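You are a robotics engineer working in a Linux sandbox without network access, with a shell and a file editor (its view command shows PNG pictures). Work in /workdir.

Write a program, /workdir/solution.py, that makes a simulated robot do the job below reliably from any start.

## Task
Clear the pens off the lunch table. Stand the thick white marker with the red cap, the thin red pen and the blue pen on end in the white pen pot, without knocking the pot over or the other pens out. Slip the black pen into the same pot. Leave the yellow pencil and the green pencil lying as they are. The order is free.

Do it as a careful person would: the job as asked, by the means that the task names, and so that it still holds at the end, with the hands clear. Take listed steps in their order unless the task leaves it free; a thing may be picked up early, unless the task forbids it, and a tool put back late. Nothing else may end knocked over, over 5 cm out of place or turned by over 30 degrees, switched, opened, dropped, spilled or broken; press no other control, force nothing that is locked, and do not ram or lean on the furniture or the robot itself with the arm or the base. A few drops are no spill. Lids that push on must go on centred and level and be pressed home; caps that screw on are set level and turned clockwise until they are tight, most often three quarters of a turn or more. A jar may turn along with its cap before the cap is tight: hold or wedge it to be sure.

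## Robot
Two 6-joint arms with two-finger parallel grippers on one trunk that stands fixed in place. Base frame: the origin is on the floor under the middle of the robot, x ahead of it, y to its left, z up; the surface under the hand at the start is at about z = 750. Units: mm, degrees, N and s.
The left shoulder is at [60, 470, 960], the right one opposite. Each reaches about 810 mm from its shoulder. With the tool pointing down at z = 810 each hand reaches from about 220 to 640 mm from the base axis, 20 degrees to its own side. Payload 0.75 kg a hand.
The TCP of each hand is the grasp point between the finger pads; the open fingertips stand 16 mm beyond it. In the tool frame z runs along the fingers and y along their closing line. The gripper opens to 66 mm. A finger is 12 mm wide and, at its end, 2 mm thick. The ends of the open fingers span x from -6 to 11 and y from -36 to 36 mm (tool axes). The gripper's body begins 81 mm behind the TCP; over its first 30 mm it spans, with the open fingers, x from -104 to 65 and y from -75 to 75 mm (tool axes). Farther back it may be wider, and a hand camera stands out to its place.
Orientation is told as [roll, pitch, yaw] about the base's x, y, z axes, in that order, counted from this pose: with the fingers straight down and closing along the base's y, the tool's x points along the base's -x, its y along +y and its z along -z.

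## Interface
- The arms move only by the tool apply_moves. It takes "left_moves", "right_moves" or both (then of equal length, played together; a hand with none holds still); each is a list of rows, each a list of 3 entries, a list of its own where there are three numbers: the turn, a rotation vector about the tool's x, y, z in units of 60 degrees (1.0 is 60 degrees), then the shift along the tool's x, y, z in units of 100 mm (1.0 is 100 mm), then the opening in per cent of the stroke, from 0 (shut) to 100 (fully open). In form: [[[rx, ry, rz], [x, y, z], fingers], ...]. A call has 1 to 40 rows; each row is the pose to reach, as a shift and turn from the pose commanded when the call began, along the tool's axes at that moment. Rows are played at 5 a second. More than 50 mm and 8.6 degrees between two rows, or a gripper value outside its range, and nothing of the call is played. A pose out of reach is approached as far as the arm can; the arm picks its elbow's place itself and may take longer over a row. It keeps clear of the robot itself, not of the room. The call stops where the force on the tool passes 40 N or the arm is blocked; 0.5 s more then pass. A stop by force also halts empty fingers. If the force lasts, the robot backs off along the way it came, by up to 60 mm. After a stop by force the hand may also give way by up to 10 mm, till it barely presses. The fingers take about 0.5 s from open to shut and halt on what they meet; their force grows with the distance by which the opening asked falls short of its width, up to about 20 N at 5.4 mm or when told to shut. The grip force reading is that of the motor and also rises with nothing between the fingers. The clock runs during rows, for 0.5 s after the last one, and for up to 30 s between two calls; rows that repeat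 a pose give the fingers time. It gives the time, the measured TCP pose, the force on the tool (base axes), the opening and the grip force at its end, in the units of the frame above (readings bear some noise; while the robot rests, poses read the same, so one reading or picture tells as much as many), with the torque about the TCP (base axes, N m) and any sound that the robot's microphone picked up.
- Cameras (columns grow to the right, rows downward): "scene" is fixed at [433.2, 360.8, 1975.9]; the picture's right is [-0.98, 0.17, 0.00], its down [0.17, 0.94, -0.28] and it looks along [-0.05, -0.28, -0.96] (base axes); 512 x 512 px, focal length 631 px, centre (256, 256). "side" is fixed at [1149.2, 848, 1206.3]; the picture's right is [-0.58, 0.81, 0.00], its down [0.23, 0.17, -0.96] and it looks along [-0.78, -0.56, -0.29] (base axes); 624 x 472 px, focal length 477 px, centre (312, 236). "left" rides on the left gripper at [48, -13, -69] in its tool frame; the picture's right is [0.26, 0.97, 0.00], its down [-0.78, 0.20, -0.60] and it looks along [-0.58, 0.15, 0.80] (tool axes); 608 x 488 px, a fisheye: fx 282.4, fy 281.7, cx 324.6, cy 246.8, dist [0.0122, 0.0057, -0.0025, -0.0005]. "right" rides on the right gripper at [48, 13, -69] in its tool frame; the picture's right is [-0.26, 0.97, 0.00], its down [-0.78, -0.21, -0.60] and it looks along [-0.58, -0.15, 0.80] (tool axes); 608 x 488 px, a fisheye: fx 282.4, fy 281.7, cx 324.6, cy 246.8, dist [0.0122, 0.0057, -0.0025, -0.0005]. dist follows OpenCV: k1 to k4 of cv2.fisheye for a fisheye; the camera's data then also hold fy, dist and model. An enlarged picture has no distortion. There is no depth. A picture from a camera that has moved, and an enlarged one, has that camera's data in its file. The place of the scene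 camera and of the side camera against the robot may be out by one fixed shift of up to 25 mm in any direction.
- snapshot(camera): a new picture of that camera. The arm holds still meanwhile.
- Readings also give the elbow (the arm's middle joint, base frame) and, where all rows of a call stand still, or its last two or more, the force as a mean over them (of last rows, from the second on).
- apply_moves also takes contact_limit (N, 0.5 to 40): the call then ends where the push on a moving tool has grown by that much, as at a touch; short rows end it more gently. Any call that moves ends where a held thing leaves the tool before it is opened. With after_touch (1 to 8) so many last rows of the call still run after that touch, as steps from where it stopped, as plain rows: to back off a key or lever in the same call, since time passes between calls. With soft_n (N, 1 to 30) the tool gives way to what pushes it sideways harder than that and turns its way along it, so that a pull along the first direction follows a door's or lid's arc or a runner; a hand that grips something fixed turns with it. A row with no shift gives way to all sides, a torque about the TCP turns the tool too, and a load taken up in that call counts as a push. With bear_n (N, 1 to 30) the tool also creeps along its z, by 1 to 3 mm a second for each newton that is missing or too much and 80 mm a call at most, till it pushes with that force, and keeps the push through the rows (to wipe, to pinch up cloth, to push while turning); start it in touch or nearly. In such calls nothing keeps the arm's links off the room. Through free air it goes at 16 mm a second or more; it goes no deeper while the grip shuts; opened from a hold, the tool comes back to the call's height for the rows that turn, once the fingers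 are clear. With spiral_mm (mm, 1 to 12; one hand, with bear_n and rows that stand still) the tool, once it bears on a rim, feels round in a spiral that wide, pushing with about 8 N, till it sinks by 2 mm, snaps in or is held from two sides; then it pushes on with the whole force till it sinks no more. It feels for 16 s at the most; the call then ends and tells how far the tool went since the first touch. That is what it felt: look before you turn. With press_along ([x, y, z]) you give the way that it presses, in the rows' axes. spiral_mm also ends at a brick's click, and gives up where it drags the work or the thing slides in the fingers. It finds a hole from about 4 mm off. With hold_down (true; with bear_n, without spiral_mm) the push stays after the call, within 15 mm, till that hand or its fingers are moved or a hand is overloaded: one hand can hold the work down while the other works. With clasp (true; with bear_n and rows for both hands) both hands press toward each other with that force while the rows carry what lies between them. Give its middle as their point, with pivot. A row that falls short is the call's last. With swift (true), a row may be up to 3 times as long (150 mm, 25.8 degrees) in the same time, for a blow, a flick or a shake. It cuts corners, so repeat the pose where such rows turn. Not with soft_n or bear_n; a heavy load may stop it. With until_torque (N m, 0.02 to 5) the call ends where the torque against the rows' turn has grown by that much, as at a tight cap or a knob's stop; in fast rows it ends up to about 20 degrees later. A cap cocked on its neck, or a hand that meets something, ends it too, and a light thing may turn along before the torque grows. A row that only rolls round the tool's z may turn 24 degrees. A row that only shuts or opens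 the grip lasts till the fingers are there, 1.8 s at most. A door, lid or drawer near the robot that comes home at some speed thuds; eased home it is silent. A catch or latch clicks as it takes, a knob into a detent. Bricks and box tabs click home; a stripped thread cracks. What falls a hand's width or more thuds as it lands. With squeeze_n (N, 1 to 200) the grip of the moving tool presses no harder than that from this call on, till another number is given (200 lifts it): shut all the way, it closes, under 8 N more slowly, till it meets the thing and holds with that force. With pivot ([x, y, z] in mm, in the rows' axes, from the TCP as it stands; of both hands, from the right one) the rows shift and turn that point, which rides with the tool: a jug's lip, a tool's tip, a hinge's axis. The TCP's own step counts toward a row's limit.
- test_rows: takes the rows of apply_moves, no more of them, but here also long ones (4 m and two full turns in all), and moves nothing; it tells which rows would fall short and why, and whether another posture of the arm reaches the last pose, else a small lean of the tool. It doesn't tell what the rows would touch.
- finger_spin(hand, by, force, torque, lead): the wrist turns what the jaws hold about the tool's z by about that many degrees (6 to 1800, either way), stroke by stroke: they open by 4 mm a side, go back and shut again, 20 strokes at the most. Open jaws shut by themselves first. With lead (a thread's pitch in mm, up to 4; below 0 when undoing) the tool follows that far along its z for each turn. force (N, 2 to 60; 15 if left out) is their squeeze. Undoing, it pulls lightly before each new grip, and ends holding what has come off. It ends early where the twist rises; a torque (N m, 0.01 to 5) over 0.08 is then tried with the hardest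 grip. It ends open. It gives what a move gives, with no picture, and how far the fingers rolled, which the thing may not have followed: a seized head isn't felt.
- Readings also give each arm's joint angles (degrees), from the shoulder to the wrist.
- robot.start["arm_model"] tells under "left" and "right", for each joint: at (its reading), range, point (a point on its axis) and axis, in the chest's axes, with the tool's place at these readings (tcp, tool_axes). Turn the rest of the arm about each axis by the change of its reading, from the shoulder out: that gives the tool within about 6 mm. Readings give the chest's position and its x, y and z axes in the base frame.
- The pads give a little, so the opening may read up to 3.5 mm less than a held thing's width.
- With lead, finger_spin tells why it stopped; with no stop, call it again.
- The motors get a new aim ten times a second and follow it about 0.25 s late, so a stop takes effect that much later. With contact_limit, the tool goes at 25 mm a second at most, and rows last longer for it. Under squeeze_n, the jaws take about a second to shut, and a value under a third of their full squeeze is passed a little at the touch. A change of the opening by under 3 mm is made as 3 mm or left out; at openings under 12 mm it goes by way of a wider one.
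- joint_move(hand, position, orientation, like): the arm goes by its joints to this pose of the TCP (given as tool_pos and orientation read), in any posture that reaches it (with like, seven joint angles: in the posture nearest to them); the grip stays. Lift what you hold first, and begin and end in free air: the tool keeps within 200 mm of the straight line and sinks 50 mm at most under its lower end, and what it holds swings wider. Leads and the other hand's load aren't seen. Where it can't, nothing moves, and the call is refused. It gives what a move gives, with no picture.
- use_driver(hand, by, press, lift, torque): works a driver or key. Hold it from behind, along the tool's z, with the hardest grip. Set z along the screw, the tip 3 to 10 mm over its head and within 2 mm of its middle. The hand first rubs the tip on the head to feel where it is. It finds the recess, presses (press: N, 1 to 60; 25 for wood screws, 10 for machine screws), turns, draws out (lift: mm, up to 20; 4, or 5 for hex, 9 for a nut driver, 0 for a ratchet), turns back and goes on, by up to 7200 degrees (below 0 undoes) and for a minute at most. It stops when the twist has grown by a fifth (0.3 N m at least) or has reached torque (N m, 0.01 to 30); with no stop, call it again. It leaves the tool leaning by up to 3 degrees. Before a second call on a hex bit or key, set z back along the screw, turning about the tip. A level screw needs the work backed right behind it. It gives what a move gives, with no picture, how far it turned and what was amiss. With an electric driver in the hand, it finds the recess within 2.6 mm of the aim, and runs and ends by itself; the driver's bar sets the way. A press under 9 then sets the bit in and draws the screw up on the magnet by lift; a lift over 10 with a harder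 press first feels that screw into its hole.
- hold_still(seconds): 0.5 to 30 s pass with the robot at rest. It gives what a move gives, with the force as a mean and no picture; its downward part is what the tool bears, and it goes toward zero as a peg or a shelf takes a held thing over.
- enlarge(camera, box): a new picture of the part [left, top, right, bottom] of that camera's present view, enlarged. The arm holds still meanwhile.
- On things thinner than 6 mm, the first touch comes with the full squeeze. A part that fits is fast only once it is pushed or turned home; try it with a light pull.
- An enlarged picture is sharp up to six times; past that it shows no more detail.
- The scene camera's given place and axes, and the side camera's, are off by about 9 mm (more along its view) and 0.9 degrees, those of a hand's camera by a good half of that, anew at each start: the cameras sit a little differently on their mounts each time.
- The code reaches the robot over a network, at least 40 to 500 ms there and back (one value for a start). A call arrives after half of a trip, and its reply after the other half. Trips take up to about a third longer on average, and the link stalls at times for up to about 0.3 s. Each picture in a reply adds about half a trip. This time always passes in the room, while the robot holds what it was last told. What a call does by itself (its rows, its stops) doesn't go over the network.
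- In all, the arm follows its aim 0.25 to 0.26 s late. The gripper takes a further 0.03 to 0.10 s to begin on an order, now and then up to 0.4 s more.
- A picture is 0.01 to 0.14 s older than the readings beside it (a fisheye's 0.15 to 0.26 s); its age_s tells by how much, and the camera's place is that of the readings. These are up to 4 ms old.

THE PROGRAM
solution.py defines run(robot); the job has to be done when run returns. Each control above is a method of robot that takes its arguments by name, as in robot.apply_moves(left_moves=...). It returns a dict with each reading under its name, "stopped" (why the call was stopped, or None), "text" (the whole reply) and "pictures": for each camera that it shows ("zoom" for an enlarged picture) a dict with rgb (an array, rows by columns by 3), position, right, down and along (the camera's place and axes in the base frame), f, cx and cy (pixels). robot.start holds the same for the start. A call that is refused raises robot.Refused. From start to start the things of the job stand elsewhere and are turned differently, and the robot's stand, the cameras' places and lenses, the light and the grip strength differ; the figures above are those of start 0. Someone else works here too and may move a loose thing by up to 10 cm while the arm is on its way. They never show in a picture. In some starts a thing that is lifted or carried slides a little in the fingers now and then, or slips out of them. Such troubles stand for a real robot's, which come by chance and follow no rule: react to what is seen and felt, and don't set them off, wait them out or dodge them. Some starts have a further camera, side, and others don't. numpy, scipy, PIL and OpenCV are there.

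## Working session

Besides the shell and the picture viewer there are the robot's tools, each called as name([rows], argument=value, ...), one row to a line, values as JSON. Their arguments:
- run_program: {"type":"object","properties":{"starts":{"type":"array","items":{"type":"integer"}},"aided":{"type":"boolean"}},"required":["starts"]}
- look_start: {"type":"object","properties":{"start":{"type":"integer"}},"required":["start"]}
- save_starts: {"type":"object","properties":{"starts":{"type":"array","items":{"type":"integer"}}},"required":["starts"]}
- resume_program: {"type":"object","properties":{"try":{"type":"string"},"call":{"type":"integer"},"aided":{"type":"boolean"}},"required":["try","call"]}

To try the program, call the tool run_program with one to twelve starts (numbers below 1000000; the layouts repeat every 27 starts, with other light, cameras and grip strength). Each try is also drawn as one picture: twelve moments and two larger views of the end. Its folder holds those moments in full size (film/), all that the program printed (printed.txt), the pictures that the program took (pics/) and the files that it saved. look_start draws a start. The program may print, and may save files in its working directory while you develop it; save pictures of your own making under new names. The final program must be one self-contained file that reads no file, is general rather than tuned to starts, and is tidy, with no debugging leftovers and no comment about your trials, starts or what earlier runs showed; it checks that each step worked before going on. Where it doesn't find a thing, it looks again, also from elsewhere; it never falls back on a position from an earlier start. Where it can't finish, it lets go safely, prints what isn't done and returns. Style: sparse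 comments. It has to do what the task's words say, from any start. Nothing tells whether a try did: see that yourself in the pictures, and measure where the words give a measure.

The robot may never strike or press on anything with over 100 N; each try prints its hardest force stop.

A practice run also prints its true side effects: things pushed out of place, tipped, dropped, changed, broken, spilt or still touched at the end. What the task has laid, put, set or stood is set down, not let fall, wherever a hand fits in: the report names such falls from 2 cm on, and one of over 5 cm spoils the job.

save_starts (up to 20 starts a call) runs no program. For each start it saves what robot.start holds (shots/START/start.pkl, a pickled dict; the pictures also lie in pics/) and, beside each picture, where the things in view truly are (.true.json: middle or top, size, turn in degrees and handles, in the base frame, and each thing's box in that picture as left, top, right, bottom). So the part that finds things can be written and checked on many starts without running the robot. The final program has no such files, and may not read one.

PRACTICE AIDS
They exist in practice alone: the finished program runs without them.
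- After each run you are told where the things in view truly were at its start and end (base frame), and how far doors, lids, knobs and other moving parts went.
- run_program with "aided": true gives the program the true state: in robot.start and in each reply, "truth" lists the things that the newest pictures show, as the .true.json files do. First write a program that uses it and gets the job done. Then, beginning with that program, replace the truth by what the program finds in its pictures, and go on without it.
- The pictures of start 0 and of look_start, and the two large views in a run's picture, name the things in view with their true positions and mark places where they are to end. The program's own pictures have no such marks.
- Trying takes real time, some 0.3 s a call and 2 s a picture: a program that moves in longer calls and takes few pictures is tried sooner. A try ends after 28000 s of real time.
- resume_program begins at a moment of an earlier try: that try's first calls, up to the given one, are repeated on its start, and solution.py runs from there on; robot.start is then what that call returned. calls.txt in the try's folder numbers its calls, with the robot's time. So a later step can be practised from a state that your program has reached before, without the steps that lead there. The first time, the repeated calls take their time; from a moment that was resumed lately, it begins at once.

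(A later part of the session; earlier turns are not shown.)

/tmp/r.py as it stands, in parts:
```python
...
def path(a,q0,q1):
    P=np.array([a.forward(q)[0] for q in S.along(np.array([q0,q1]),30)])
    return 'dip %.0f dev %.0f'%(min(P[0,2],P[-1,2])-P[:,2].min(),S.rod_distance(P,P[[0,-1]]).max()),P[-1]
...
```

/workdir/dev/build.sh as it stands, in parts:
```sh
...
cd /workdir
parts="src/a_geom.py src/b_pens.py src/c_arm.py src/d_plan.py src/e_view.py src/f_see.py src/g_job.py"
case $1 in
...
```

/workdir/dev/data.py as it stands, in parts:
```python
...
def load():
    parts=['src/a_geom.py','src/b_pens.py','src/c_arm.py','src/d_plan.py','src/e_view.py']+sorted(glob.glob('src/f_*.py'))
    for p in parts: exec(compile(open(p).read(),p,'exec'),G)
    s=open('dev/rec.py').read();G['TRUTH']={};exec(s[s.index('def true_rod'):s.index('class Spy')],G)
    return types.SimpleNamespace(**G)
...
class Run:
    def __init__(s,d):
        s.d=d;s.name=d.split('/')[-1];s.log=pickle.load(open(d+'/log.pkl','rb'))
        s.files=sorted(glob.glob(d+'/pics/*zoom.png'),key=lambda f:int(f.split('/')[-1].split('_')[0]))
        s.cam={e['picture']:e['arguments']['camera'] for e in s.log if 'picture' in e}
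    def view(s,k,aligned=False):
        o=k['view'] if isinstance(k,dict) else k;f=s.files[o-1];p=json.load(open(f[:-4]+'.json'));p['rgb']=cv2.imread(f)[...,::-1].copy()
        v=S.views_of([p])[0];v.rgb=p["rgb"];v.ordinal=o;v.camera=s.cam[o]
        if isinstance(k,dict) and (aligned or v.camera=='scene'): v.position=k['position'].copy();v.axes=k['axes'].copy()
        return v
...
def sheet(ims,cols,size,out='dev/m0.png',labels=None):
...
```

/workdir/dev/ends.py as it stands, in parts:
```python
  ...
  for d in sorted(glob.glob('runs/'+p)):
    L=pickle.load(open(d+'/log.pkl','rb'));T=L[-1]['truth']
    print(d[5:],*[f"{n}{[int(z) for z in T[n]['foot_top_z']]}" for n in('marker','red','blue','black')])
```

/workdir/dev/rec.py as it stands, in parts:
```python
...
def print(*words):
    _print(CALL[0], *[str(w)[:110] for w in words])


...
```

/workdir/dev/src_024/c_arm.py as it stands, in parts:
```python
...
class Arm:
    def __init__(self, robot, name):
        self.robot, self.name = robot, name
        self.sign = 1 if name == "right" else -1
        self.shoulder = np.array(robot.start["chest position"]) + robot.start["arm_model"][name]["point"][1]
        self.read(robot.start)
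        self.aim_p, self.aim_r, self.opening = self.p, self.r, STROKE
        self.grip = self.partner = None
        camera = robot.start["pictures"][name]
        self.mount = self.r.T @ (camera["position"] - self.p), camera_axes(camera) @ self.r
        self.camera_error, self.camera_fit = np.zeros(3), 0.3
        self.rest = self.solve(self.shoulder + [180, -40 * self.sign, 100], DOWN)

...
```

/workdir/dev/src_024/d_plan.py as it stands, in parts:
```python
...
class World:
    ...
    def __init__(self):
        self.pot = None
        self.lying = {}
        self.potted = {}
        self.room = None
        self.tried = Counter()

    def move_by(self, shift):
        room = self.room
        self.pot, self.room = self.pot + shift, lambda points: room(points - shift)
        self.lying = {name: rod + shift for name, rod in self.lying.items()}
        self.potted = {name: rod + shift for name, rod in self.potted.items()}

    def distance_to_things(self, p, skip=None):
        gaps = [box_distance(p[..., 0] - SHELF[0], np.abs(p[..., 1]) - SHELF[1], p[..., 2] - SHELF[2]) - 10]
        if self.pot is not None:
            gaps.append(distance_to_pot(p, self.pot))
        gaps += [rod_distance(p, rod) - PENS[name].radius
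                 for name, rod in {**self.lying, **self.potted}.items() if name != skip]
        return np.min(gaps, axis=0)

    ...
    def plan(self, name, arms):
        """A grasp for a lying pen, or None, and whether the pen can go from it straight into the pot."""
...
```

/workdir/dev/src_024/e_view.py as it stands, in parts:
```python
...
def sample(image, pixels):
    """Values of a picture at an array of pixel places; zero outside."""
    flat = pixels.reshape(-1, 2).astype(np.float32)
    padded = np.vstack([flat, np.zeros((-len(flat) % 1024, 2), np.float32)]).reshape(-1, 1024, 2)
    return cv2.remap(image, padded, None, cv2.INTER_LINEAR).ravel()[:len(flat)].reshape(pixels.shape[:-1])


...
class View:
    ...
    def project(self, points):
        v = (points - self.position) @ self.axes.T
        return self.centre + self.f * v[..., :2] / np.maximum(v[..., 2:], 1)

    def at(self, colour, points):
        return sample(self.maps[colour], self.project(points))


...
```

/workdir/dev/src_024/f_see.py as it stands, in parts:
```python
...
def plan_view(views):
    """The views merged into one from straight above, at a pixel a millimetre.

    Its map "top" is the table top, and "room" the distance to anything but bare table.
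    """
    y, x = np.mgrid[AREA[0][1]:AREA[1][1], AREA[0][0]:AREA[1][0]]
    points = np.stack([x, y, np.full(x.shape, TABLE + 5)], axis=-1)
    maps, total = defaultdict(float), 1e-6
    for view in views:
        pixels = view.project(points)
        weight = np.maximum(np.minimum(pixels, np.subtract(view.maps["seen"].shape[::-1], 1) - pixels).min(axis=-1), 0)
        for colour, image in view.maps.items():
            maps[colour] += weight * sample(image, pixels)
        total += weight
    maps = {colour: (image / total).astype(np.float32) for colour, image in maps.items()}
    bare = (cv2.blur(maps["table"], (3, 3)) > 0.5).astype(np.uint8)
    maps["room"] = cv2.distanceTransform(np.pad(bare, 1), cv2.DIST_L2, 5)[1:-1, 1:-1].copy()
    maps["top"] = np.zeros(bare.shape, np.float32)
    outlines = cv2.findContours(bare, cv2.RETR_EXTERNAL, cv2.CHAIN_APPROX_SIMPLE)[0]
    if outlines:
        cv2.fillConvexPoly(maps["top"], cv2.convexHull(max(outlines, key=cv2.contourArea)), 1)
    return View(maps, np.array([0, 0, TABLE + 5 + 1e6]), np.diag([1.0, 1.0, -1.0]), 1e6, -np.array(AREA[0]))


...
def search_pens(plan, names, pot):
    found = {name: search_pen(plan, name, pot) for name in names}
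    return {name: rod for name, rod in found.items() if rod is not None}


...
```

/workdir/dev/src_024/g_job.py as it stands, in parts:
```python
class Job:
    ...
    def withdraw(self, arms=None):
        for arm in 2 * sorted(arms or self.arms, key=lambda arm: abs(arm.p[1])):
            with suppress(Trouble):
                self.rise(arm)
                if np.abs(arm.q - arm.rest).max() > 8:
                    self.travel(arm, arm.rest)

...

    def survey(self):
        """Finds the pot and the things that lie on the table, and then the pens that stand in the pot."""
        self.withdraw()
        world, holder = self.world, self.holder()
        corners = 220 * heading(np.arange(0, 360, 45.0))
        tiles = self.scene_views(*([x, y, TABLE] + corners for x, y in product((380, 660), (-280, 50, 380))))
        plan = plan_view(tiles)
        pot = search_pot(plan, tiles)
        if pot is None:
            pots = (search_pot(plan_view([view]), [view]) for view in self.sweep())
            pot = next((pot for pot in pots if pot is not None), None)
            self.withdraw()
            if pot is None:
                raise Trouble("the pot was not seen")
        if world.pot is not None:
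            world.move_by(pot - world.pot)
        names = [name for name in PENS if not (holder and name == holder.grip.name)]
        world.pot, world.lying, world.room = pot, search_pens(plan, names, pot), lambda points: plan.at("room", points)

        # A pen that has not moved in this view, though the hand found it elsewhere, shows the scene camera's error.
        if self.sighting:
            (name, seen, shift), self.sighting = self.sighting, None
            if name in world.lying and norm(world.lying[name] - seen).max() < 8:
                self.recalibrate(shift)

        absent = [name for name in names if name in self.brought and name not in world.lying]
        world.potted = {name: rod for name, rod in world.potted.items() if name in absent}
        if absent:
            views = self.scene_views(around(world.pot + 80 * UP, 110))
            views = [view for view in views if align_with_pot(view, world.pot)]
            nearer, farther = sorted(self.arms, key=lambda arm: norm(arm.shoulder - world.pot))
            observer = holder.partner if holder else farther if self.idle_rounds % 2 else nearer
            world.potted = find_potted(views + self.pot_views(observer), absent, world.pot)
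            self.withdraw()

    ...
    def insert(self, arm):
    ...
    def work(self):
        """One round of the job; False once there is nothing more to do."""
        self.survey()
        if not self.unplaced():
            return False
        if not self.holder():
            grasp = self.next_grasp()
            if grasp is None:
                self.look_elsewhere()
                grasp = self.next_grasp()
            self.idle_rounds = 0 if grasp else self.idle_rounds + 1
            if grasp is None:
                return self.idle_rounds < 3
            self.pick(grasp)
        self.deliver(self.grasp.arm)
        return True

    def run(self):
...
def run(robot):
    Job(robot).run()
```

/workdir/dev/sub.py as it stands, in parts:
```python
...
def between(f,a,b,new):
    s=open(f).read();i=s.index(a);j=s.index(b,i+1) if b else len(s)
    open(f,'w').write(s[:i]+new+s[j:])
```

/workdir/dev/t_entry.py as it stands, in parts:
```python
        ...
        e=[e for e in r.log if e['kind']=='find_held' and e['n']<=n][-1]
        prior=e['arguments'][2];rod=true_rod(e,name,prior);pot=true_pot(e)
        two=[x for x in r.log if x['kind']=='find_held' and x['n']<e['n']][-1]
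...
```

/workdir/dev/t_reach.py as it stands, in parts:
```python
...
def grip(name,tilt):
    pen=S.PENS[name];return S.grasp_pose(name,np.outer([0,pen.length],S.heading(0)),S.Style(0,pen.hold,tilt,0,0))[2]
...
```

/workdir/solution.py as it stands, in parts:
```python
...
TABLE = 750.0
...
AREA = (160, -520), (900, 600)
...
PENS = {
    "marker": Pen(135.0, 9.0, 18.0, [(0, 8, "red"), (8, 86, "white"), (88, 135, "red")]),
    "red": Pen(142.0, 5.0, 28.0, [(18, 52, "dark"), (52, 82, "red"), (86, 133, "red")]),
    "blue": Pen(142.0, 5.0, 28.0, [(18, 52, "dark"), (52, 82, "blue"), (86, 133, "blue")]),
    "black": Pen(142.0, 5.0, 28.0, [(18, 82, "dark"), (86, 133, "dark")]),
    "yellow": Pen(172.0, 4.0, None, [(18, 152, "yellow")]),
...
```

run_program(starts=[3000,3001,3002,3003,3004,3005,3006,3007,3008,3009,3010,3011])

```text
start 3000: the program ran to its end; ended at 440 s after 343 calls; force stops 0; side effects: none; picture: runs/024_start3000/film.png
truly, at the start (base frame, mm): marker pen middle [398.0, 256.0, 759.0], turned 150.0 degrees; pot of pens top [574.0, 18.0, 754.0], turned -148.0 degrees; pen middle [397.0, 44.0, 755.0], turned 167.0 degrees; pen middle [546.0, -323.0, 755.0], turned -127.0 degrees; pen middle [418.0, -190.0, 755.0], turned 128.0 degrees; pen pot middle [574.0, 18.0, 799.0], turned -148.0 degrees
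truly, at the end (base frame, mm): marker pen middle [591.0, 23.0, 819.0], turned 148.0 degrees; pot of pens top [573.0, 19.0, 754.0], turned -147.0 degrees; pen middle [577.0, 13.0, 813.0], turned -32.0 degrees; pen middle [557.0, 25.0, 816.0], turned 87.0 degrees; pen middle [562.0, 15.0, 816.0], turned 125.0 degrees; pen pot middle [573.0, 19.0, 799.0], turned -147.0 degrees
Looking again: the red pen lies too far from where it was expected.
The marker and the three pens stand in the pot.

start 3001: the program ran to its end; ended at 546 s after 406 calls; force stops 0; side effects: none; picture: runs/024_start3001/film.png
truly, at the start (base frame, mm): marker pen middle [528.0, 338.0, 759.0], turned -105.0 degrees; pot of pens top [466.0, 161.0, 754.0], turned -93.0 degrees; pen middle [501.0, 241.0, 755.0], turned 171.0 degrees; pen middle [351.0, 16.0, 755.0], turned 85.0 degrees; pen middle [479.0, 47.0, 755.0], turned 22.0 degrees; pen pot middle [466.0, 161.0, 799.0], turned -93.0 degrees
truly, at the end (base frame, mm): marker pen middle [462.0, 144.0, 819.0], turned 122.0 degrees; pot of pens top [466.0, 161.0, 754.0], turned -93.0 degrees; pen middle [470.0, 156.0, 813.0], turned -68.0 degrees; pen middle [482.0, 158.0, 816.0], turned -77.0 degrees; pen middle [448.0, 154.0, 815.0], turned -89.0 degrees; pen pot middle [466.0, 161.0, 799.0], turned -93.0 degrees; paper cup middle [450.0, -800.0, 806.0], turned 90.0 degrees
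The marker and the three pens stand in the pot.

start 3002: the program ran to its end; ended at 649 s after 431 calls; force stops 0; side effects: none; picture: runs/024_start3002/film.png
truly, at the start (base frame, mm): marker pen middle [564.0, 287.0, 759.0], turned -95.0 degrees; pot of pens top [585.0, 33.0, 754.0], turned 152.0 degrees; pen middle [520.0, 113.0, 755.0], turned 178.0 degrees; pen middle [515.0, -322.0, 755.0], turned -37.0 degrees; pen middle [428.0, -98.0, 755.0], turned -162.0 degrees; pen pot middle [585.0, 33.0, 799.0], turned 152.0 degrees
truly, at the end (base frame, mm): marker pen middle [562.0, 38.0, 822.0], turned -22.0 degrees; pot of pens top [585.0, 33.0, 754.0], turned 152.0 degrees; pen middle [589.0, 27.0, 813.0], turned -64.0 degrees; pen middle [603.0, 30.0, 816.0], turned -79.0 degrees; pen middle [579.0, 39.0, 814.0], turned 84.0 degrees; pen pot middle [585.0, 33.0, 799.0], turned 152.0 degrees
Looking again: the red pen lies too far from where it was expected.
Looking again: the blue pen lies too far from where it was expected.
The marker and the three pens stand in the pot.

start 3003: the program ran to its end; ended at 583 s after 503 calls; force stops 1, the hardest at 40 N; side effects: none; picture: runs/024_start3003/film.png
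truly, at the start (base frame, mm): marker pen middle [638.0, 299.0, 759.0], turned -18.0 degrees; pot of pens top [507.0, 61.0, 754.0], turned 28.0 degrees; pen middle [609.0, 39.0, 755.0], turned 100.0 degrees; pen middle [636.0, -188.0, 755.0], turned -97.0 degrees; pen middle [447.0, -117.0, 755.0], turned -95.0 degrees; pen pot middle [507.0, 61.0, 799.0], turned 28.0 degrees
truly, at the end (base frame, mm): marker pen middle [491.0, 43.0, 819.0], turned 88.0 degrees; pot of pens top [506.0, 53.0, 754.0], turned 32.0 degrees; pen middle [504.0, 46.0, 813.0], turned -102.0 degrees; pen middle [520.0, 78.0, 823.0], turned 127.0 degrees; pen middle [514.0, 64.0, 814.0], turned 114.0 degrees; pen pot middle [506.0, 53.0, 799.0], turned 32.0 degrees; paper cup middle [450.0, -800.0, 806.0], turned 90.0 degrees
Looking again: the red pen is no longer in the hand.
Looking again: the marker pen is no longer in the hand.
Looking again: the marker pen is no longer in the hand.
Looking again: stopped in row 1 (right hand): the force on the tool passed its limit at 40 N (the readings are from after the stop); the commanded pose is now the measured one.
The marker and the three pens stand in the pot.

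start 3004: the program did not end by itself; ended at 158 s after 127 calls; force stops 0; side effects: pot of pens marker4 is still touched; picture: runs/024_start3004/film.png
truly, at the start (base frame, mm): marker pen middle [686.0, 238.0, 759.0], turned -66.0 degrees; pot of pens top [476.0, 18.0, 754.0], turned 137.0 degrees; pen middle [504.0, 135.0, 755.0], turned -10.0 degrees; pen middle [510.0, -265.0, 755.0], turned -7.0 degrees; pen middle [471.0, -123.0, 755.0], turned -149.0 degrees; pen pot middle [476.0, 18.0, 799.0], turned 137.0 degrees
truly, at the end (base frame, mm): marker pen middle [471.0, 17.0, 967.0], turned -163.0 degrees; pot of pens top [476.0, 18.0, 754.0], turned 137.0 degrees; pen middle [504.0, 135.0, 755.0], turned -10.0 degrees; pen middle [510.0, -265.0, 755.0], turned -7.0 degrees; pen middle [480.0, 24.0, 813.0], turned 81.0 degrees; pen pot middle [476.0, 18.0, 799.0], turned 137.0 degrees; pencil middle [800.0, -26.0, 754.0], turned 90.0 degrees

start 3005: the program ran to its end; ended at 626 s after 399 calls; force stops 0; side effects: none; picture: runs/024_start3005/film.png
truly, at the start (base frame, mm): marker pen middle [615.0, 272.0, 759.0], turned 84.0 degrees; pot of pens top [530.0, 2.0, 754.0], turned 4.0 degrees; pen middle [625.0, 132.0, 755.0], turned -16.0 degrees; pen middle [664.0, -233.0, 755.0], turned 175.0 degrees; pen middle [525.0, -205.0, 755.0], turned 131.0 degrees; pen pot middle [530.0, 2.0, 799.0], turned 4.0 degrees
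truly, at the end (base frame, mm): marker pen middle [537.0, -13.0, 818.0], turned 79.0 degrees; pot of pens top [529.0, 0.0, 754.0], turned 6.0 degrees; pen middle [510.0, -13.0, 817.0], turned -74.0 degrees; pen middle [540.0, 10.0, 814.0], turned -21.0 degrees; pen middle [534.0, 3.0, 818.0], turned 4.0 degrees; pen pot middle [529.0, 0.0, 799.0], turned 6.0 degrees
The marker and the three pens stand in the pot.

start 3006: the program ran to its end; ended at 575 s after 526 calls; force stops 0; side effects: none; picture: runs/024_start3006/film.png
truly, at the start (base frame, mm): marker pen middle [363.0, 311.0, 759.0], turned -93.0 degrees; pot of pens top [396.0, 136.0, 754.0], turned -115.0 degrees; pen middle [579.0, 227.0, 755.0], turned -96.0 degrees; pen middle [426.0, -170.0, 755.0], turned 94.0 degrees; pen middle [548.0, -60.0, 755.0], turned 79.0 degrees; pen pot middle [396.0, 136.0, 799.0], turned -115.0 degrees
truly, at the end (base frame, mm): marker pen middle [383.0, 127.0, 818.0], turned 84.0 degrees; pot of pens top [395.0, 136.0, 754.0], turned -115.0 degrees; pen middle [383.0, 145.0, 814.0], turned -152.0 degrees; pen middle [396.0, 142.0, 814.0], turned 119.0 degrees; pen middle [402.0, 131.0, 819.0], turned -150.0 degrees; pen pot middle [395.0, 136.0, 799.0], turned -115.0 degrees; paper cup middle [550.0, -700.0, 806.0], turned 90.0 degrees
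Looking again: the marker pen is not where it was seen.
Looking again: the marker pen is no longer in the hand.
Looking again: the red pen is no longer in the hand.
Looking again: it found no way there; nothing moved.
The marker and the three pens stand in the pot.

start 3007: the program ran to its end; ended at 645 s after 497 calls; force stops 0; side effects: none; picture: runs/024_start3007/film.png
truly, at the start (base frame, mm): marker pen middle [470.0, 246.0, 759.0], turned 49.0 degrees; pot of pens top [603.0, 101.0, 754.0], turned -156.0 degrees; pen middle [439.0, 93.0, 755.0], turned -62.0 degrees; pen middle [522.0, -213.0, 755.0], turned 50.0 degrees; pen middle [676.0, -151.0, 755.0], turned 49.0 degrees; pen pot middle [603.0, 101.0, 799.0], turned -156.0 degrees
truly, at the end (base frame, mm): marker pen middle [611.0, 91.0, 818.0], turned 107.0 degrees; pot of pens top [602.0, 102.0, 754.0], turned -157.0 degrees; pen middle [607.0, 117.0, 816.0], turned 4.0 degrees; pen middle [596.0, 115.0, 815.0], turned 47.0 degrees; pen middle [600.0, 106.0, 816.0], turned 49.0 degrees; pen pot middle [602.0, 102.0, 799.0], turned -157.0 degrees
Looking again: the marker pen lies too far from where it was expected.
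Looking again: the marker pen is no longer in the hand.
The marker and the three pens stand in the pot.

start 3008: the program ran to its end; ended at 617 s after 447 calls; force stops 0; side effects: none; picture: runs/024_start3008/film.png
truly, at the start (base frame, mm): marker pen middle [514.0, 278.0, 759.0], turned -179.0 degrees; pot of pens top [569.0, 111.0, 754.0], turned 78.0 degrees; pen middle [492.0, 210.0, 755.0], turned 18.0 degrees; pen middle [545.0, -174.0, 755.0], turned -134.0 degrees; pen middle [492.0, -33.0, 755.0], turned 136.0 degrees; pen pot middle [569.0, 111.0, 799.0], turned 78.0 degrees
truly, at the end (base frame, mm): marker pen middle [584.0, 101.0, 820.0], turned 135.0 degrees; pot of pens top [569.0, 111.0, 754.0], turned 78.0 degrees; pen middle [577.0, 116.0, 813.0], turned -13.0 degrees; pen middle [586.0, 124.0, 819.0], turned -14.0 degrees; pen middle [570.0, 108.0, 816.0], turned 0.0 degrees; pen pot middle [569.0, 111.0, 799.0], turned 78.0 degrees
The marker and the three pens stand in the pot.

start 3009: the program ran to its end; ended at 622 s after 448 calls; force stops 1, the hardest at 40 N; side effects: none; picture: runs/024_start3009/film.png
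truly, at the start (base frame, mm): marker pen middle [421.0, 140.0, 759.0], turned -12.0 degrees; pot of pens top [586.0, -19.0, 754.0], turned 34.0 degrees; pen middle [473.0, -9.0, 755.0], turned -114.0 degrees; pen middle [568.0, -293.0, 755.0], turned 173.0 degrees; pen middle [655.0, -177.0, 755.0], turned 100.0 degrees; pen pot middle [586.0, -19.0, 799.0], turned 34.0 degrees
truly, at the end (base frame, mm): marker pen middle [565.0, -12.0, 822.0], turned -14.0 degrees; pot of pens top [586.0, -19.0, 754.0], turned 34.0 degrees; pen middle [580.0, -13.0, 813.0], turned 99.0 degrees; pen middle [591.0, -11.0, 813.0], turned 104.0 degrees; pen middle [601.0, -8.0, 816.0], turned 107.0 degrees; pen pot middle [586.0, -19.0, 799.0], turned 34.0 degrees
Looking again: stopped in row 1 (right hand): the force on the tool passed its limit at 40 N (the readings are from after the stop); the commanded pose is now the measured one.
The marker and the three pens stand in the pot.

start 3010: the program ran to its end; ended at 421 s after 358 calls; force stops 0; side effects: none; picture: runs/024_start3010/film.png
truly, at the start (base frame, mm): marker pen middle [356.0, 268.0, 759.0], turned -81.0 degrees; pot of pens top [402.0, 59.0, 754.0], turned -3.0 degrees; pen middle [513.0, 182.0, 755.0], turned -170.0 degrees; pen middle [536.0, -258.0, 755.0], turned 171.0 degrees; pen middle [581.0, -27.0, 755.0], turned -73.0 degrees; pen pot middle [402.0, 59.0, 799.0], turned -3.0 degrees
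truly, at the end (base frame, mm): marker pen middle [417.0, 52.0, 816.0], turned 90.0 degrees; pot of pens top [402.0, 59.0, 754.0], turned -3.0 degrees; pen middle [401.0, 53.0, 813.0], turned -89.0 degrees; pen middle [398.0, 68.0, 815.0], turned 49.0 degrees; pen middle [395.0, 81.0, 820.0], turned 47.0 degrees; pen pot middle [402.0, 59.0, 799.0], turned -3.0 degrees
Looking again: it found no way there; nothing moved.
The marker and the three pens stand in the pot.

start 3011: the program ran to its end; ended at 458 s after 369 calls; force stops 0; side effects: none; picture: runs/024_start3011/film.png
truly, at the start (base frame, mm): marker pen middle [384.0, 239.0, 759.0], turned 147.0 degrees; pot of pens top [513.0, 23.0, 754.0], turned -104.0 degrees; pen middle [517.0, 142.0, 755.0], turned -176.0 degrees; pen middle [492.0, -265.0, 755.0], turned 139.0 degrees; pen middle [607.0, -104.0, 755.0], turned -129.0 degrees; pen pot middle [513.0, 23.0, 799.0], turned -104.0 degrees
truly, at the end (base frame, mm): marker pen middle [537.0, 31.0, 822.0], turned -157.0 degrees; pot of pens top [513.0, 23.0, 754.0], turned -104.0 degrees; pen middle [521.0, 22.0, 814.0], turned -55.0 degrees; pen middle [514.0, 34.0, 813.0], turned 33.0 degrees; pen middle [499.0, 29.0, 816.0], turned 91.0 degrees; pen pot middle [513.0, 23.0, 799.0], turned -104.0 degrees
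Looking again: the blue pen lies too far from where it was expected.
The marker and the three pens stand in the pot.
```

```bash
cd /workdir; ls -la --time-style=full-iso runs/024_start3004 runs/024_start3004/pics | tail -60; echo ---; cat runs/024_start3004/printed.txt; echo ---; tail -15 runs/024_start3004/calls.txt | cut -c1-260; ls -ld --time-style=full-iso runs/024_*; free -m; nproc
```

```text
-rw-r--r-- 1 agent agent    194 1970-01-01 00:00:00.000000000 +0000 000_side.json
-rw-r--r-- 1 agent agent 352340 1970-01-01 00:00:00.000000000 +0000 000_side.png
-rw-r--r-- 1 agent agent    195 1970-01-01 00:00:00.000000000 +0000 007_zoom.json
-rw-r--r-- 1 agent agent 254261 1970-01-01 00:00:00.000000000 +0000 007_zoom.png
-rw-r--r-- 1 agent agent    195 1970-01-01 00:00:00.000000000 +0000 008_zoom.json
-rw-r--r-- 1 agent agent 270278 1970-01-01 00:00:00.000000000 +0000 008_zoom.png
-rw-r--r-- 1 agent agent    194 1970-01-01 00:00:00.000000000 +0000 009_zoom.json
-rw-r--r-- 1 agent agent 239922 1970-01-01 00:00:00.000000000 +0000 009_zoom.png
-rw-r--r-- 1 agent agent    194 1970-01-01 00:00:00.000000000 +0000 010_zoom.json
-rw-r--r-- 1 agent agent 267337 1970-01-01 00:00:00.000000000 +0000 010_zoom.png
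-rw-r--r-- 1 agent agent    195 1970-01-01 00:00:00.000000000 +0000 011_zoom.json
-rw-r--r-- 1 agent agent 262371 1970-01-01 00:00:00.000000000 +0000 011_zoom.png
-rw-r--r-- 1 agent agent    196 1970-01-01 00:00:00.000000000 +0000 012_zoom.json
-rw-r--r-- 1 agent agent 238966 1970-01-01 00:00:00.000000000 +0000 012_zoom.png
-rw-r--r-- 1 agent agent    194 1970-01-01 00:00:00.000000000 +0000 017_zoom.json
-rw-r--r-- 1 agent agent 551812 1970-01-01 00:00:00.000000000 +0000 017_zoom.png
-rw-r--r-- 1 agent agent    195 1970-01-01 00:00:00.000000000 +0000 018_zoom.json
-rw-r--r-- 1 agent agent 269104 1970-01-01 00:00:00.000000000 +0000 018_zoom.png
-rw-r--r-- 1 agent agent    194 1970-01-01 00:00:00.000000000 +0000 020_zoom.json
-rw-r--r-- 1 agent agent 529551 1970-01-01 00:00:00.000000000 +0000 020_zoom.png
-rw-r--r-- 1 agent agent    195 1970-01-01 00:00:00.000000000 +0000 023_zoom.json
-rw-r--r-- 1 agent agent 270756 1970-01-01 00:00:00.000000000 +0000 023_zoom.png
-rw-r--r-- 1 agent agent    194 1970-01-01 00:00:00.000000000 +0000 025_zoom.json
-rw-r--r-- 1 agent agent 525455 1970-01-01 00:00:00.000000000 +0000 025_zoom.png
-rw-r--r-- 1 agent agent    196 1970-01-01 00:00:00.000000000 +0000 028_zoom.json
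-rw-r--r-- 1 agent agent 529083 1970-01-01 00:00:00.000000000 +0000 028_zoom.png
-rw-r--r-- 1 agent agent    198 1970-01-01 00:00:00.000000000 +0000 047_zoom.json
-rw-r--r-- 1 agent agent 522398 1970-01-01 00:00:00.000000000 +0000 047_zoom.png
-rw-r--r-- 1 agent agent    195 1970-01-01 00:00:00.000000000 +0000 053_zoom.json
-rw-r--r-- 1 agent agent 511116 1970-01-01 00:00:00.000000000 +0000 053_zoom.png
-rw-r--r-- 1 agent agent    196 1970-01-01 00:00:00.000000000 +0000 062_zoom.json
-rw-r--r-- 1 agent agent 509358 1970-01-01 00:00:00.000000000 +0000 062_zoom.png
-rw-r--r-- 1 agent agent    194 1970-01-01 00:00:00.000000000 +0000 087_zoom.json
-rw-r--r-- 1 agent agent 250780 1970-01-01 00:00:00.000000000 +0000 087_zoom.png
-rw-r--r-- 1 agent agent    194 1970-01-01 00:00:00.000000000 +0000 088_zoom.json
-rw-r--r-- 1 agent agent 268471 1970-01-01 00:00:00.000000000 +0000 088_zoom.png
-rw-r--r-- 1 agent agent    194 1970-01-01 00:00:00.000000000 +0000 089_zoom.json
-rw-r--r-- 1 agent agent 239400 1970-01-01 00:00:00.000000000 +0000 089_zoom.png
-rw-r--r-- 1 agent agent    192 1970-01-01 00:00:00.000000000 +0000 090_zoom.json
-rw-r--r-- 1 agent agent 270130 1970-01-01 00:00:00.000000000 +0000 090_zoom.png
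-rw-r--r-- 1 agent agent    195 1970-01-01 00:00:00.000000000 +0000 091_zoom.json
-rw-r--r-- 1 agent agent 261623 1970-01-01 00:00:00.000000000 +0000 091_zoom.png
-rw-r--r-- 1 agent agent    196 1970-01-01 00:00:00.000000000 +0000 092_zoom.json
-rw-r--r-- 1 agent agent 237260 1970-01-01 00:00:00.000000000 +0000 092_zoom.png
-rw-r--r-- 1 agent agent    195 1970-01-01 00:00:00.000000000 +0000 093_zoom.json
-rw-r--r-- 1 agent agent 262160 1970-01-01 00:00:00.000000000 +0000 093_zoom.png
-rw-r--r-- 1 agent agent    198 1970-01-01 00:00:00.000000000 +0000 098_zoom.json
-rw-r--r-- 1 agent agent 518105 1970-01-01 00:00:00.000000000 +0000 098_zoom.png
-rw-r--r-- 1 agent agent    196 1970-01-01 00:00:00.000000000 +0000 104_zoom.json
-rw-r--r-- 1 agent agent 512724 1970-01-01 00:00:00.000000000 +0000 104_zoom.png
-rw-r--r-- 1 agent agent    195 1970-01-01 00:00:00.000000000 +0000 114_zoom.json
-rw-r--r-- 1 agent agent 501403 1970-01-01 00:00:00.000000000 +0000 114_zoom.png
-rw-r--r-- 1 agent agent    196 1970-01-01 00:00:00.000000000 +0000 116_zoom.json
-rw-r--r-- 1 agent agent 481414 1970-01-01 00:00:00.000000000 +0000 116_zoom.png
-rw-r--r-- 1 agent agent    194 1970-01-01 00:00:00.000000000 +0000 120_zoom.json
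-rw-r--r-- 1 agent agent 485052 1970-01-01 00:00:00.000000000 +0000 120_zoom.png
-rw-r--r-- 1 agent agent    196 1970-01-01 00:00:00.000000000 +0000 123_zoom.json
-rw-r--r-- 1 agent agent 494088 1970-01-01 00:00:00.000000000 +0000 123_zoom.png
-rw-r--r-- 1 agent agent    198 1970-01-01 00:00:00.000000000 +0000 149_zoom.json
-rw-r--r-- 1 agent agent 539889 1970-01-01 00:00:00.000000000 +0000 149_zoom.png
---
---
113 136.7 s apply_moves
114 138.2 s apply_moves
115 140.5 s apply_moves
116 141.7 s joint_move
117 143.4 s joint_move
118 145.2 s joint_move
119 146.2 s joint_move
120 147.8 s apply_moves
121 149.5 s joint_move
122 151.1 s joint_move
123 152.1 s joint_move
124 153.4 s hold_still
125 153.6 s enlarge
126 155.9 s joint_move
127 157.4 s joint_move
drwxr-xr-x 4 agent agent 4096 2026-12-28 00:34:17.468667576 +0000 runs/024_start3000
drwxr-xr-x 4 agent agent 4096 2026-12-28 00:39:37.372681069 +0000 runs/024_start3001
drwxr-xr-x 4 agent agent 4096 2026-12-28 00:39:39.876681174 +0000 runs/024_start3002
drwxr-xr-x 4 agent agent 4096 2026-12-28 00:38:50.412679088 +0000 runs/024_start3003
drwxr-xr-x 4 agent agent 4096 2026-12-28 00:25:53.752646330 +0000 runs/024_start3004
drwxr-xr-x 4 agent agent 4096 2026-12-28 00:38:47.004678944 +0000 runs/024_start3005
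drwxr-xr-x 4 agent agent 4096 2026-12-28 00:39:29.112680720 +0000 runs/024_start3006
drwxr-xr-x 4 agent agent 4096 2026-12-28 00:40:51.020684175 +0000 runs/024_start3007
drwxr-xr-x 4 agent agent 4096 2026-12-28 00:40:03.356682165 +0000 runs/024_start3008
drwxr-xr-x 4 agent agent 4096 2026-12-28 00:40:37.672683612 +0000 runs/024_start3009
drwxr-xr-x 4 agent agent 4096 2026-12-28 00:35:28.876670588 +0000 runs/024_start3010
drwxr-xr-x 4 agent agent 4096 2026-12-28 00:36:18.632672686 +0000 runs/024_start3011
               total        used        free      shared  buff/cache   available
Mem:            3984         358        3633          13         227        3626
Swap:              0           0           0
2
```

View /workdir/runs/024_start3004/film.png

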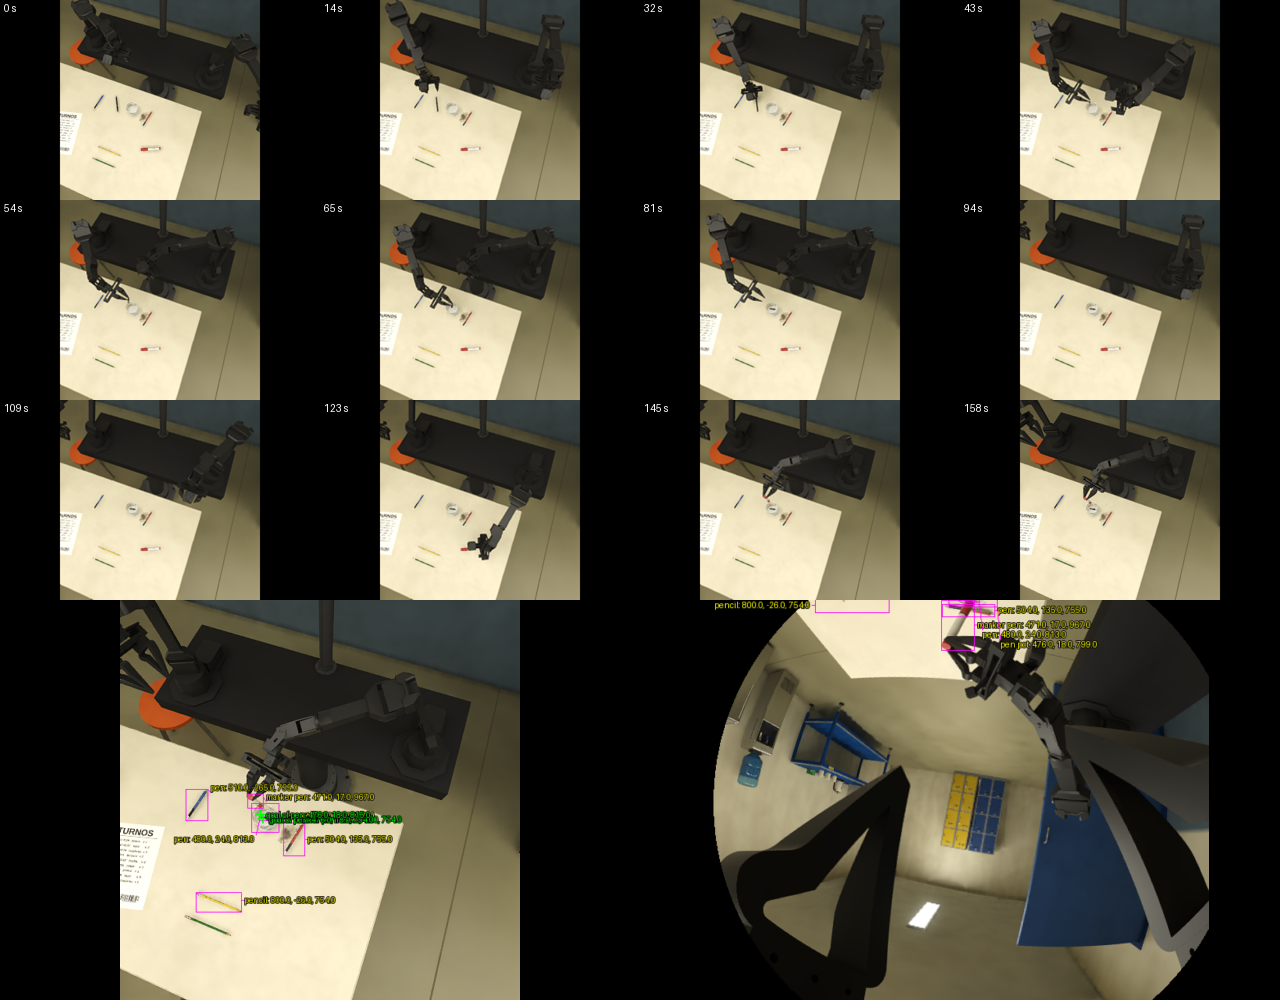

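```bash
cd /workdir; cat > dev/replay.py <<'E'
# replays a recorded try against a solution file; reports peak memory and how far the commands differ
import sys,glob,json,pickle,resource,time,tracemalloc,importlib.util,numpy as np,cv2
f,d=sys.argv[1:3]
def rss(): return resource.getrusage(resource.RUSAGE_SELF).ru_maxrss/1024
spec=importlib.util.spec_from_file_location('s',f);S=importlib.util.module_from_spec(spec);spec.loader.exec_module(S)
log=[e for e in pickle.load(open(d+'/log.pkl','rb')) if e['kind']=='call']
files=sorted(glob.glob(d+'/pics/*zoom.png'),key=lambda f:int(f.split('/')[-1].split('_')[0]))
class Done(BaseException): pass
class R:
    class Refused(Exception): pass
    start=pickle.load(open(sys.argv[3],'rb'));k=0;worst=0
    def __getattr__(s,m):
        def call(**a):
            if s.k>=len(log) or log[s.k]['method']!=m: print('diverged at',s.k,m);raise Done
            e=log[s.k];s.k+=1;r=dict(e['reply'])
            if 'position' in a: s.worst=max(s.worst,np.abs(np.subtract(a['position'],e['arguments']['position'])).max())
            if 'picture' in e:
                g=files[e['picture']-1];p=json.load(open(g[:-4]+'.json'));p['rgb']=cv2.imread(g)[...,::-1].copy();r['pictures']={'zoom':p};s.shape=p['rgb'].shape
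            return r
        return call
print('base',rss())
for n in 'plan_view views_of search_pot search_pens align_with_pot camera_error find_lying find_held find_potted'.split():
    def wrap(n,g):
        def h(*a):
            b=rss();r=g(*a)
            if rss()>b+3: print('  ',n,round(b),'->',round(rss()))
            return r
        return h
    setattr(S,n,wrap(n,getattr(S,n)))
r=R();t=time.process_time()
try: S.run(r)
except Done: pass
print('calls',r.k,'of',len(log),'peak MB',round(rss()),'cpu',round(time.process_time()-t),'worst pos diff',round(r.worst,2),r.shape)
E
ls shots | tr '\n' ' '; grep -c REFUSED runs/023_*/printed.txt
```

```text
0 1 10 11 12 13 14 15 16 17 18 19 2 20 21 22 23 24 25 26 27 28 29 3 30 31 32 33 34 35 36 37 38 39 4 40 41 42 43 44 45 46 47 48 49 5 50 51 52 53 54 55 56 57 58 59 6 60 61 62 63 64 65 66 67 68 69 7 70 71 72 73 74 75 76 77 78 79 8 9 runs/023_start2027/printed.txt:0
runs/023_start2028/printed.txt:0
runs/023_start2032/printed.txt:1
runs/023_start2037/printed.txt:0
runs/023_start2042/printed.txt:0
runs/023_start2051/printed.txt:1
```

save_starts(starts=[2028,2037])

```text
shots/2028: start.pkl, pics/000_scene.true.json, pics/000_right.true.json, pics/000_left.true.json, pics/000_side.true.json
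shots/2037: start.pkl, pics/000_scene.true.json, pics/000_right.true.json, pics/000_left.true.json, pics/000_side.true.json
```

```bash
cd /workdir; python dev/replay.py dev/final_024.py runs/023_start2028 shots/2028/start.pkl & python dev/replay.py dev/final_024.py runs/023_start2037 shots/2037/start.pkl > /tmp/b.txt; wait; cat /tmp/b.txt
```

```text
base 85.1015625
   views_of 93 -> 162
   plan_view 162 -> 345
   plan_view 345 -> 383
   plan_view 383 -> 399
The marker and the three pens stand in the pot.
calls 331 of 331 peak MB 399 cpu 51 worst pos diff 0 (608, 608, 3)
base 85.79296875
   views_of 94 -> 163
   plan_view 163 -> 345
Looking again: the red pen is not where it was seen.
   plan_view 345 -> 396
   plan_view 397 -> 400
The marker and the three pens stand in the pot.
calls 392 of 392 peak MB 400 cpu 58 worst pos diff 0 (608, 608, 3)
```

```bash
cd /workdir; python - <<'E'
import sys;sys.path.insert(0,'dev');from sub import *
between('src/f_see.py',"    y, x = np.mgrid[AREA[0][1]","    bare = (cv2.blur",
'''    xs, ys = (np.arange(low, high) for low, high in zip(*AREA))
    maps = {colour: np.zeros((len(ys), len(xs)), np.float32) for colour in views[0].maps}
    for strip in np.array_split(np.arange(len(ys)), 20):
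        points = np.stack(np.broadcast_arrays(xs, ys[strip, None], TABLE + 5), axis=-1)
        pixels = [view.project(points) for view in views]
        weights = [view.inside(p) for view, p in zip(views, pixels)]
        for colour, image in maps.items():
            values = [sample(view.maps[colour], p) for view, p in zip(views, pixels)]
            image[strip] = np.sum(np.multiply(weights, values), axis=0) / (sum(weights) + 1e-6)
''')
sub('src/e_view.py',("""    def at(self, colour, points):
""","""    def inside(self, pixels):
        \"\"\"How far each pixel lies inside the picture's edge.\"\"\"
        last = np.subtract(self.maps["seen"].shape[::-1], 1)
        return np.maximum(np.minimum(pixels, last - pixels).min(axis=-1), 0)

    def at(self, colour, points):
"""))
sub('src/d_plan.py',("        self.room = None\n","        self.room_map = self.map_corner = None\n"),
("""        room = self.room
        self.pot, self.room = self.pot + shift, lambda points: room(points - shift)
""","""        self.pot, self.map_corner = self.pot + shift, self.map_corner + shift[:2]
"""),
("""    def distance_to_things(self, p, skip=None):
""","""    def room(self, points):
        return sample(self.room_map, points[..., :2] - self.map_corner)

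    def distance_to_things(self, p, skip=None):
"""))
sub('src/g_job.py',
('''    def survey(self):
        """Finds the pot and the things that lie on the table, and then the pens that stand in the pot."""
        self.withdraw()
        world, holder = self.world, self.holder()
''','''    def loose(self):
        holder = self.holder()
        return [name for name in PENS if not (holder and name == holder.grip.name)]

    def survey_table(self):
        """Finds the pot and the things that lie on the table."""
        self.withdraw()
        world = self.world
'''),
('''        names = [name for name in PENS if not (holder and name == holder.grip.name)]
        world.pot, world.lying, world.room = pot, search_pens(plan, names, pot), lambda points: plan.at("room", points)
''','''        world.pot, world.lying = pot, search_pens(plan, self.loose(), pot)
        world.room_map, world.map_corner = plan.maps["room"], np.array(AREA[0])
'''),
('''        absent = [name for name in names if name in self.brought and name not in world.lying]
''','''    def survey_pot(self):
        """Finds which of the pens that were brought to the pot stand in it."""
        world, holder = self.world, self.holder()
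        absent = [name for name in self.loose() if name in self.brought and name not in world.lying]
'''),
("        self.survey()\n","        self.survey_table()\n        self.survey_pot()\n"))
E
dev/build.sh final; grep -n 'survey\|\.room' solution.py
python dev/replay.py solution.py runs/023_start2028 shots/2028/start.pkl & python dev/replay.py solution.py runs/023_start2037 shots/2037/start.pkl > /tmp/b.txt; wait; cat /tmp/b.txt
```

```text
1194 solution.py
303:        self.room_map = self.map_corner = None
312:        return sample(self.room_map, points[..., :2] - self.map_corner)
458:            room, pot = self.room(points).min(), norm(points[:, :2] - self.pot[:2]).min()
497:                cost = 16 * ramp(gaps.min(axis=1), 15, -5).mean() + np.sum(self.room(behind) < 1) / 2 + distance / 100
960:    def survey_table(self):
977:        world.room_map, world.map_corner = plan.maps["room"], np.array(AREA[0])
985:    def survey_pot(self):
1158:        self.survey_table()
1159:        self.survey_pot()
base 85.42578125
   views_of 93 -> 162
   plan_view 162 -> 195
   search_pot 195 -> 199
   search_pens 199 -> 221
   search_pens 221 -> 225
The marker and the three pens stand in the pot.
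calls 331 of 331 peak MB 226 cpu 50 worst pos diff 0 (608, 608, 3)
base 86.2265625
   views_of 95 -> 163
   plan_view 163 -> 196
   search_pot 196 -> 200
   search_pens 200 -> 221
Looking again: the red pen is not where it was seen.
   search_pens 221 -> 227
   search_pens 228 -> 231
The marker and the three pens stand in the pot.
calls 392 of 392 peak MB 231 cpu 56 worst pos diff 0 (608, 608, 3)
```

View /workdir/runs/024_start3003/film.png

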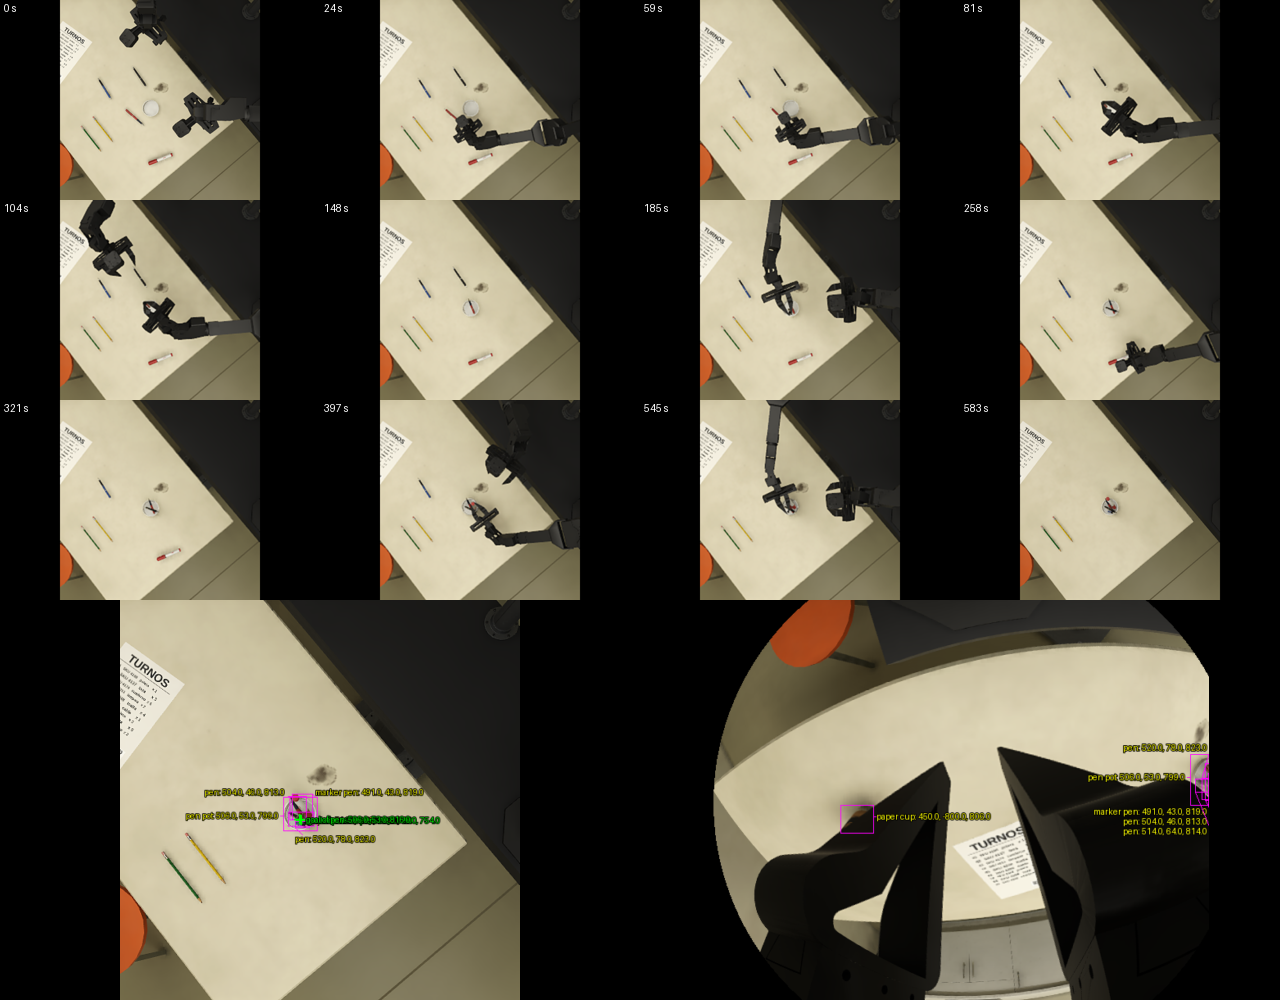

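```bash
cd /workdir; cp solution.py dev/final_025.py; cp -r src dev/src_025; cat > dev/seq.py <<'E'
import sys,itertools
L=[l.split() for l in open(sys.argv[1]+'/calls.txt') if l[0].isdigit()]
print(' '.join(f"{k[:1]}{len(g)}@{g[0][0]}" for k,g in ((k,list(g)) for k,g in itertools.groupby(L,key=lambda l:l[3]))))
E
python dev/seq.py runs/024_start3003; cat > dev/zooms.py <<'E'
import sys,glob,json;sys.path.insert(0,'dev');from data import *
F=sorted(glob.glob(sys.argv[1]+'/pics/*zoom.png'),key=lambda f:int(f.split('/')[-1].split('_')[0]))
calls=[int(l.split()[0]) for l in open(sys.argv[1]+'/calls.txt') if 'enlarge' in l]
a,b=int(sys.argv[2]),int(sys.argv[3])
sel=[(f,c) for f,c in zip(F,calls) if a<=c<=b and json.load(open(f[:-4]+'.json'))['position'][2]<1700]
sheet([cv2.imread(f)[::-1,::-1,::-1] for f,c in sel],int(sys.argv[4]),int(sys.argv[5]),labels=[c for f,c in sel]);print(len(F),len(calls),len(sel))
E
python dev/zooms.py runs/024_start3003 0 600 9 170
```

```text
j4@1 e6@5 j3@11 h1@14 e2@15 h1@17 e1@18 a1@19 e1@20 h1@21 e1@22 a1@23 h1@24 e1@25 a11@26 j1@37 a1@38 j4@39 e6@43 a1@49 j3@50 h1@53 e2@54 h1@56 e1@57 a1@58 e1@59 h1@60 e1@61 a1@62 h1@63 e1@64 a11@65 j8@76 h1@84 e1@85 j3@86 h1@89 e1@90 a6@91 h1@97 e1@98 a13@99 j5@112 e7@117 a1@124 j2@125 h1@127 e1@128 j3@129 h1@132 e1@133 j4@134 h1@138 e1@139 h1@140 e1@141 a1@142 h1@143 e1@144 a1@145 h1@146 e1@147 a8@148 j7@156 h1@163 e1@164 j3@165 h1@168 e1@169 a5@170 h1@175 e1@176 a13@177 j5@190 e7@195 j2@202 h1@204 e1@205 j3@206 h1@209 e1@210 j4@211 h1@215 e1@216 h1@217 e1@218 a1@219 h1@220 e1@221 a1@222 h1@223 e1@224 a9@225 j3@234 e7@237 a1@244 j2@245 h1@247 e1@248 j3@249 h1@252 e1@253 j4@254 h1@258 e1@259 h1@260 e1@261 a1@262 h1@263 e1@264 a1@265 h1@266 e1@267 a8@268 j1@276 a1@277 j2@278 e7@280 a1@287 j2@288 h1@290 e1@291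 j3@292 h1@295 e1@296 j4@297 h1@301 e1@302 h1@303 e1@304 a1@305 h1@306 e1@307 a1@308 h1@309 e1@310 a8@311 j4@319 a1@323 j2@324 h1@326 e1@327 j3@328 h1@331 e1@332 a7@333 h1@340 e1@341 a13@342 j6@355 e7@361 a1@368 j2@369 h1@371 e1@372 j3@373 h1@376 e1@377 j5@378 h1@383 e1@384 h1@385 e1@386 a1@387 h1@388 e1@389 a1@390 h1@391 e1@392 a9@393 j3@402 e7@405 j2@412 h1@414 e1@415 j3@416 h1@419 e1@420 j2@421 a1@423 j3@424 h1@427 e1@428 h1@429 e1@430 a1@431 h1@432 e1@433 a1@434 h1@435 e1@436 a8@437 j7@445 h1@452 e1@453 j3@454 h1@457 e1@458 a7@459 h1@466 e1@467 a13@468 j5@481 e7@486 j2@493 h1@495 e1@496 j3@497 h1@500 e1@501 j2@502
123 123 58
```

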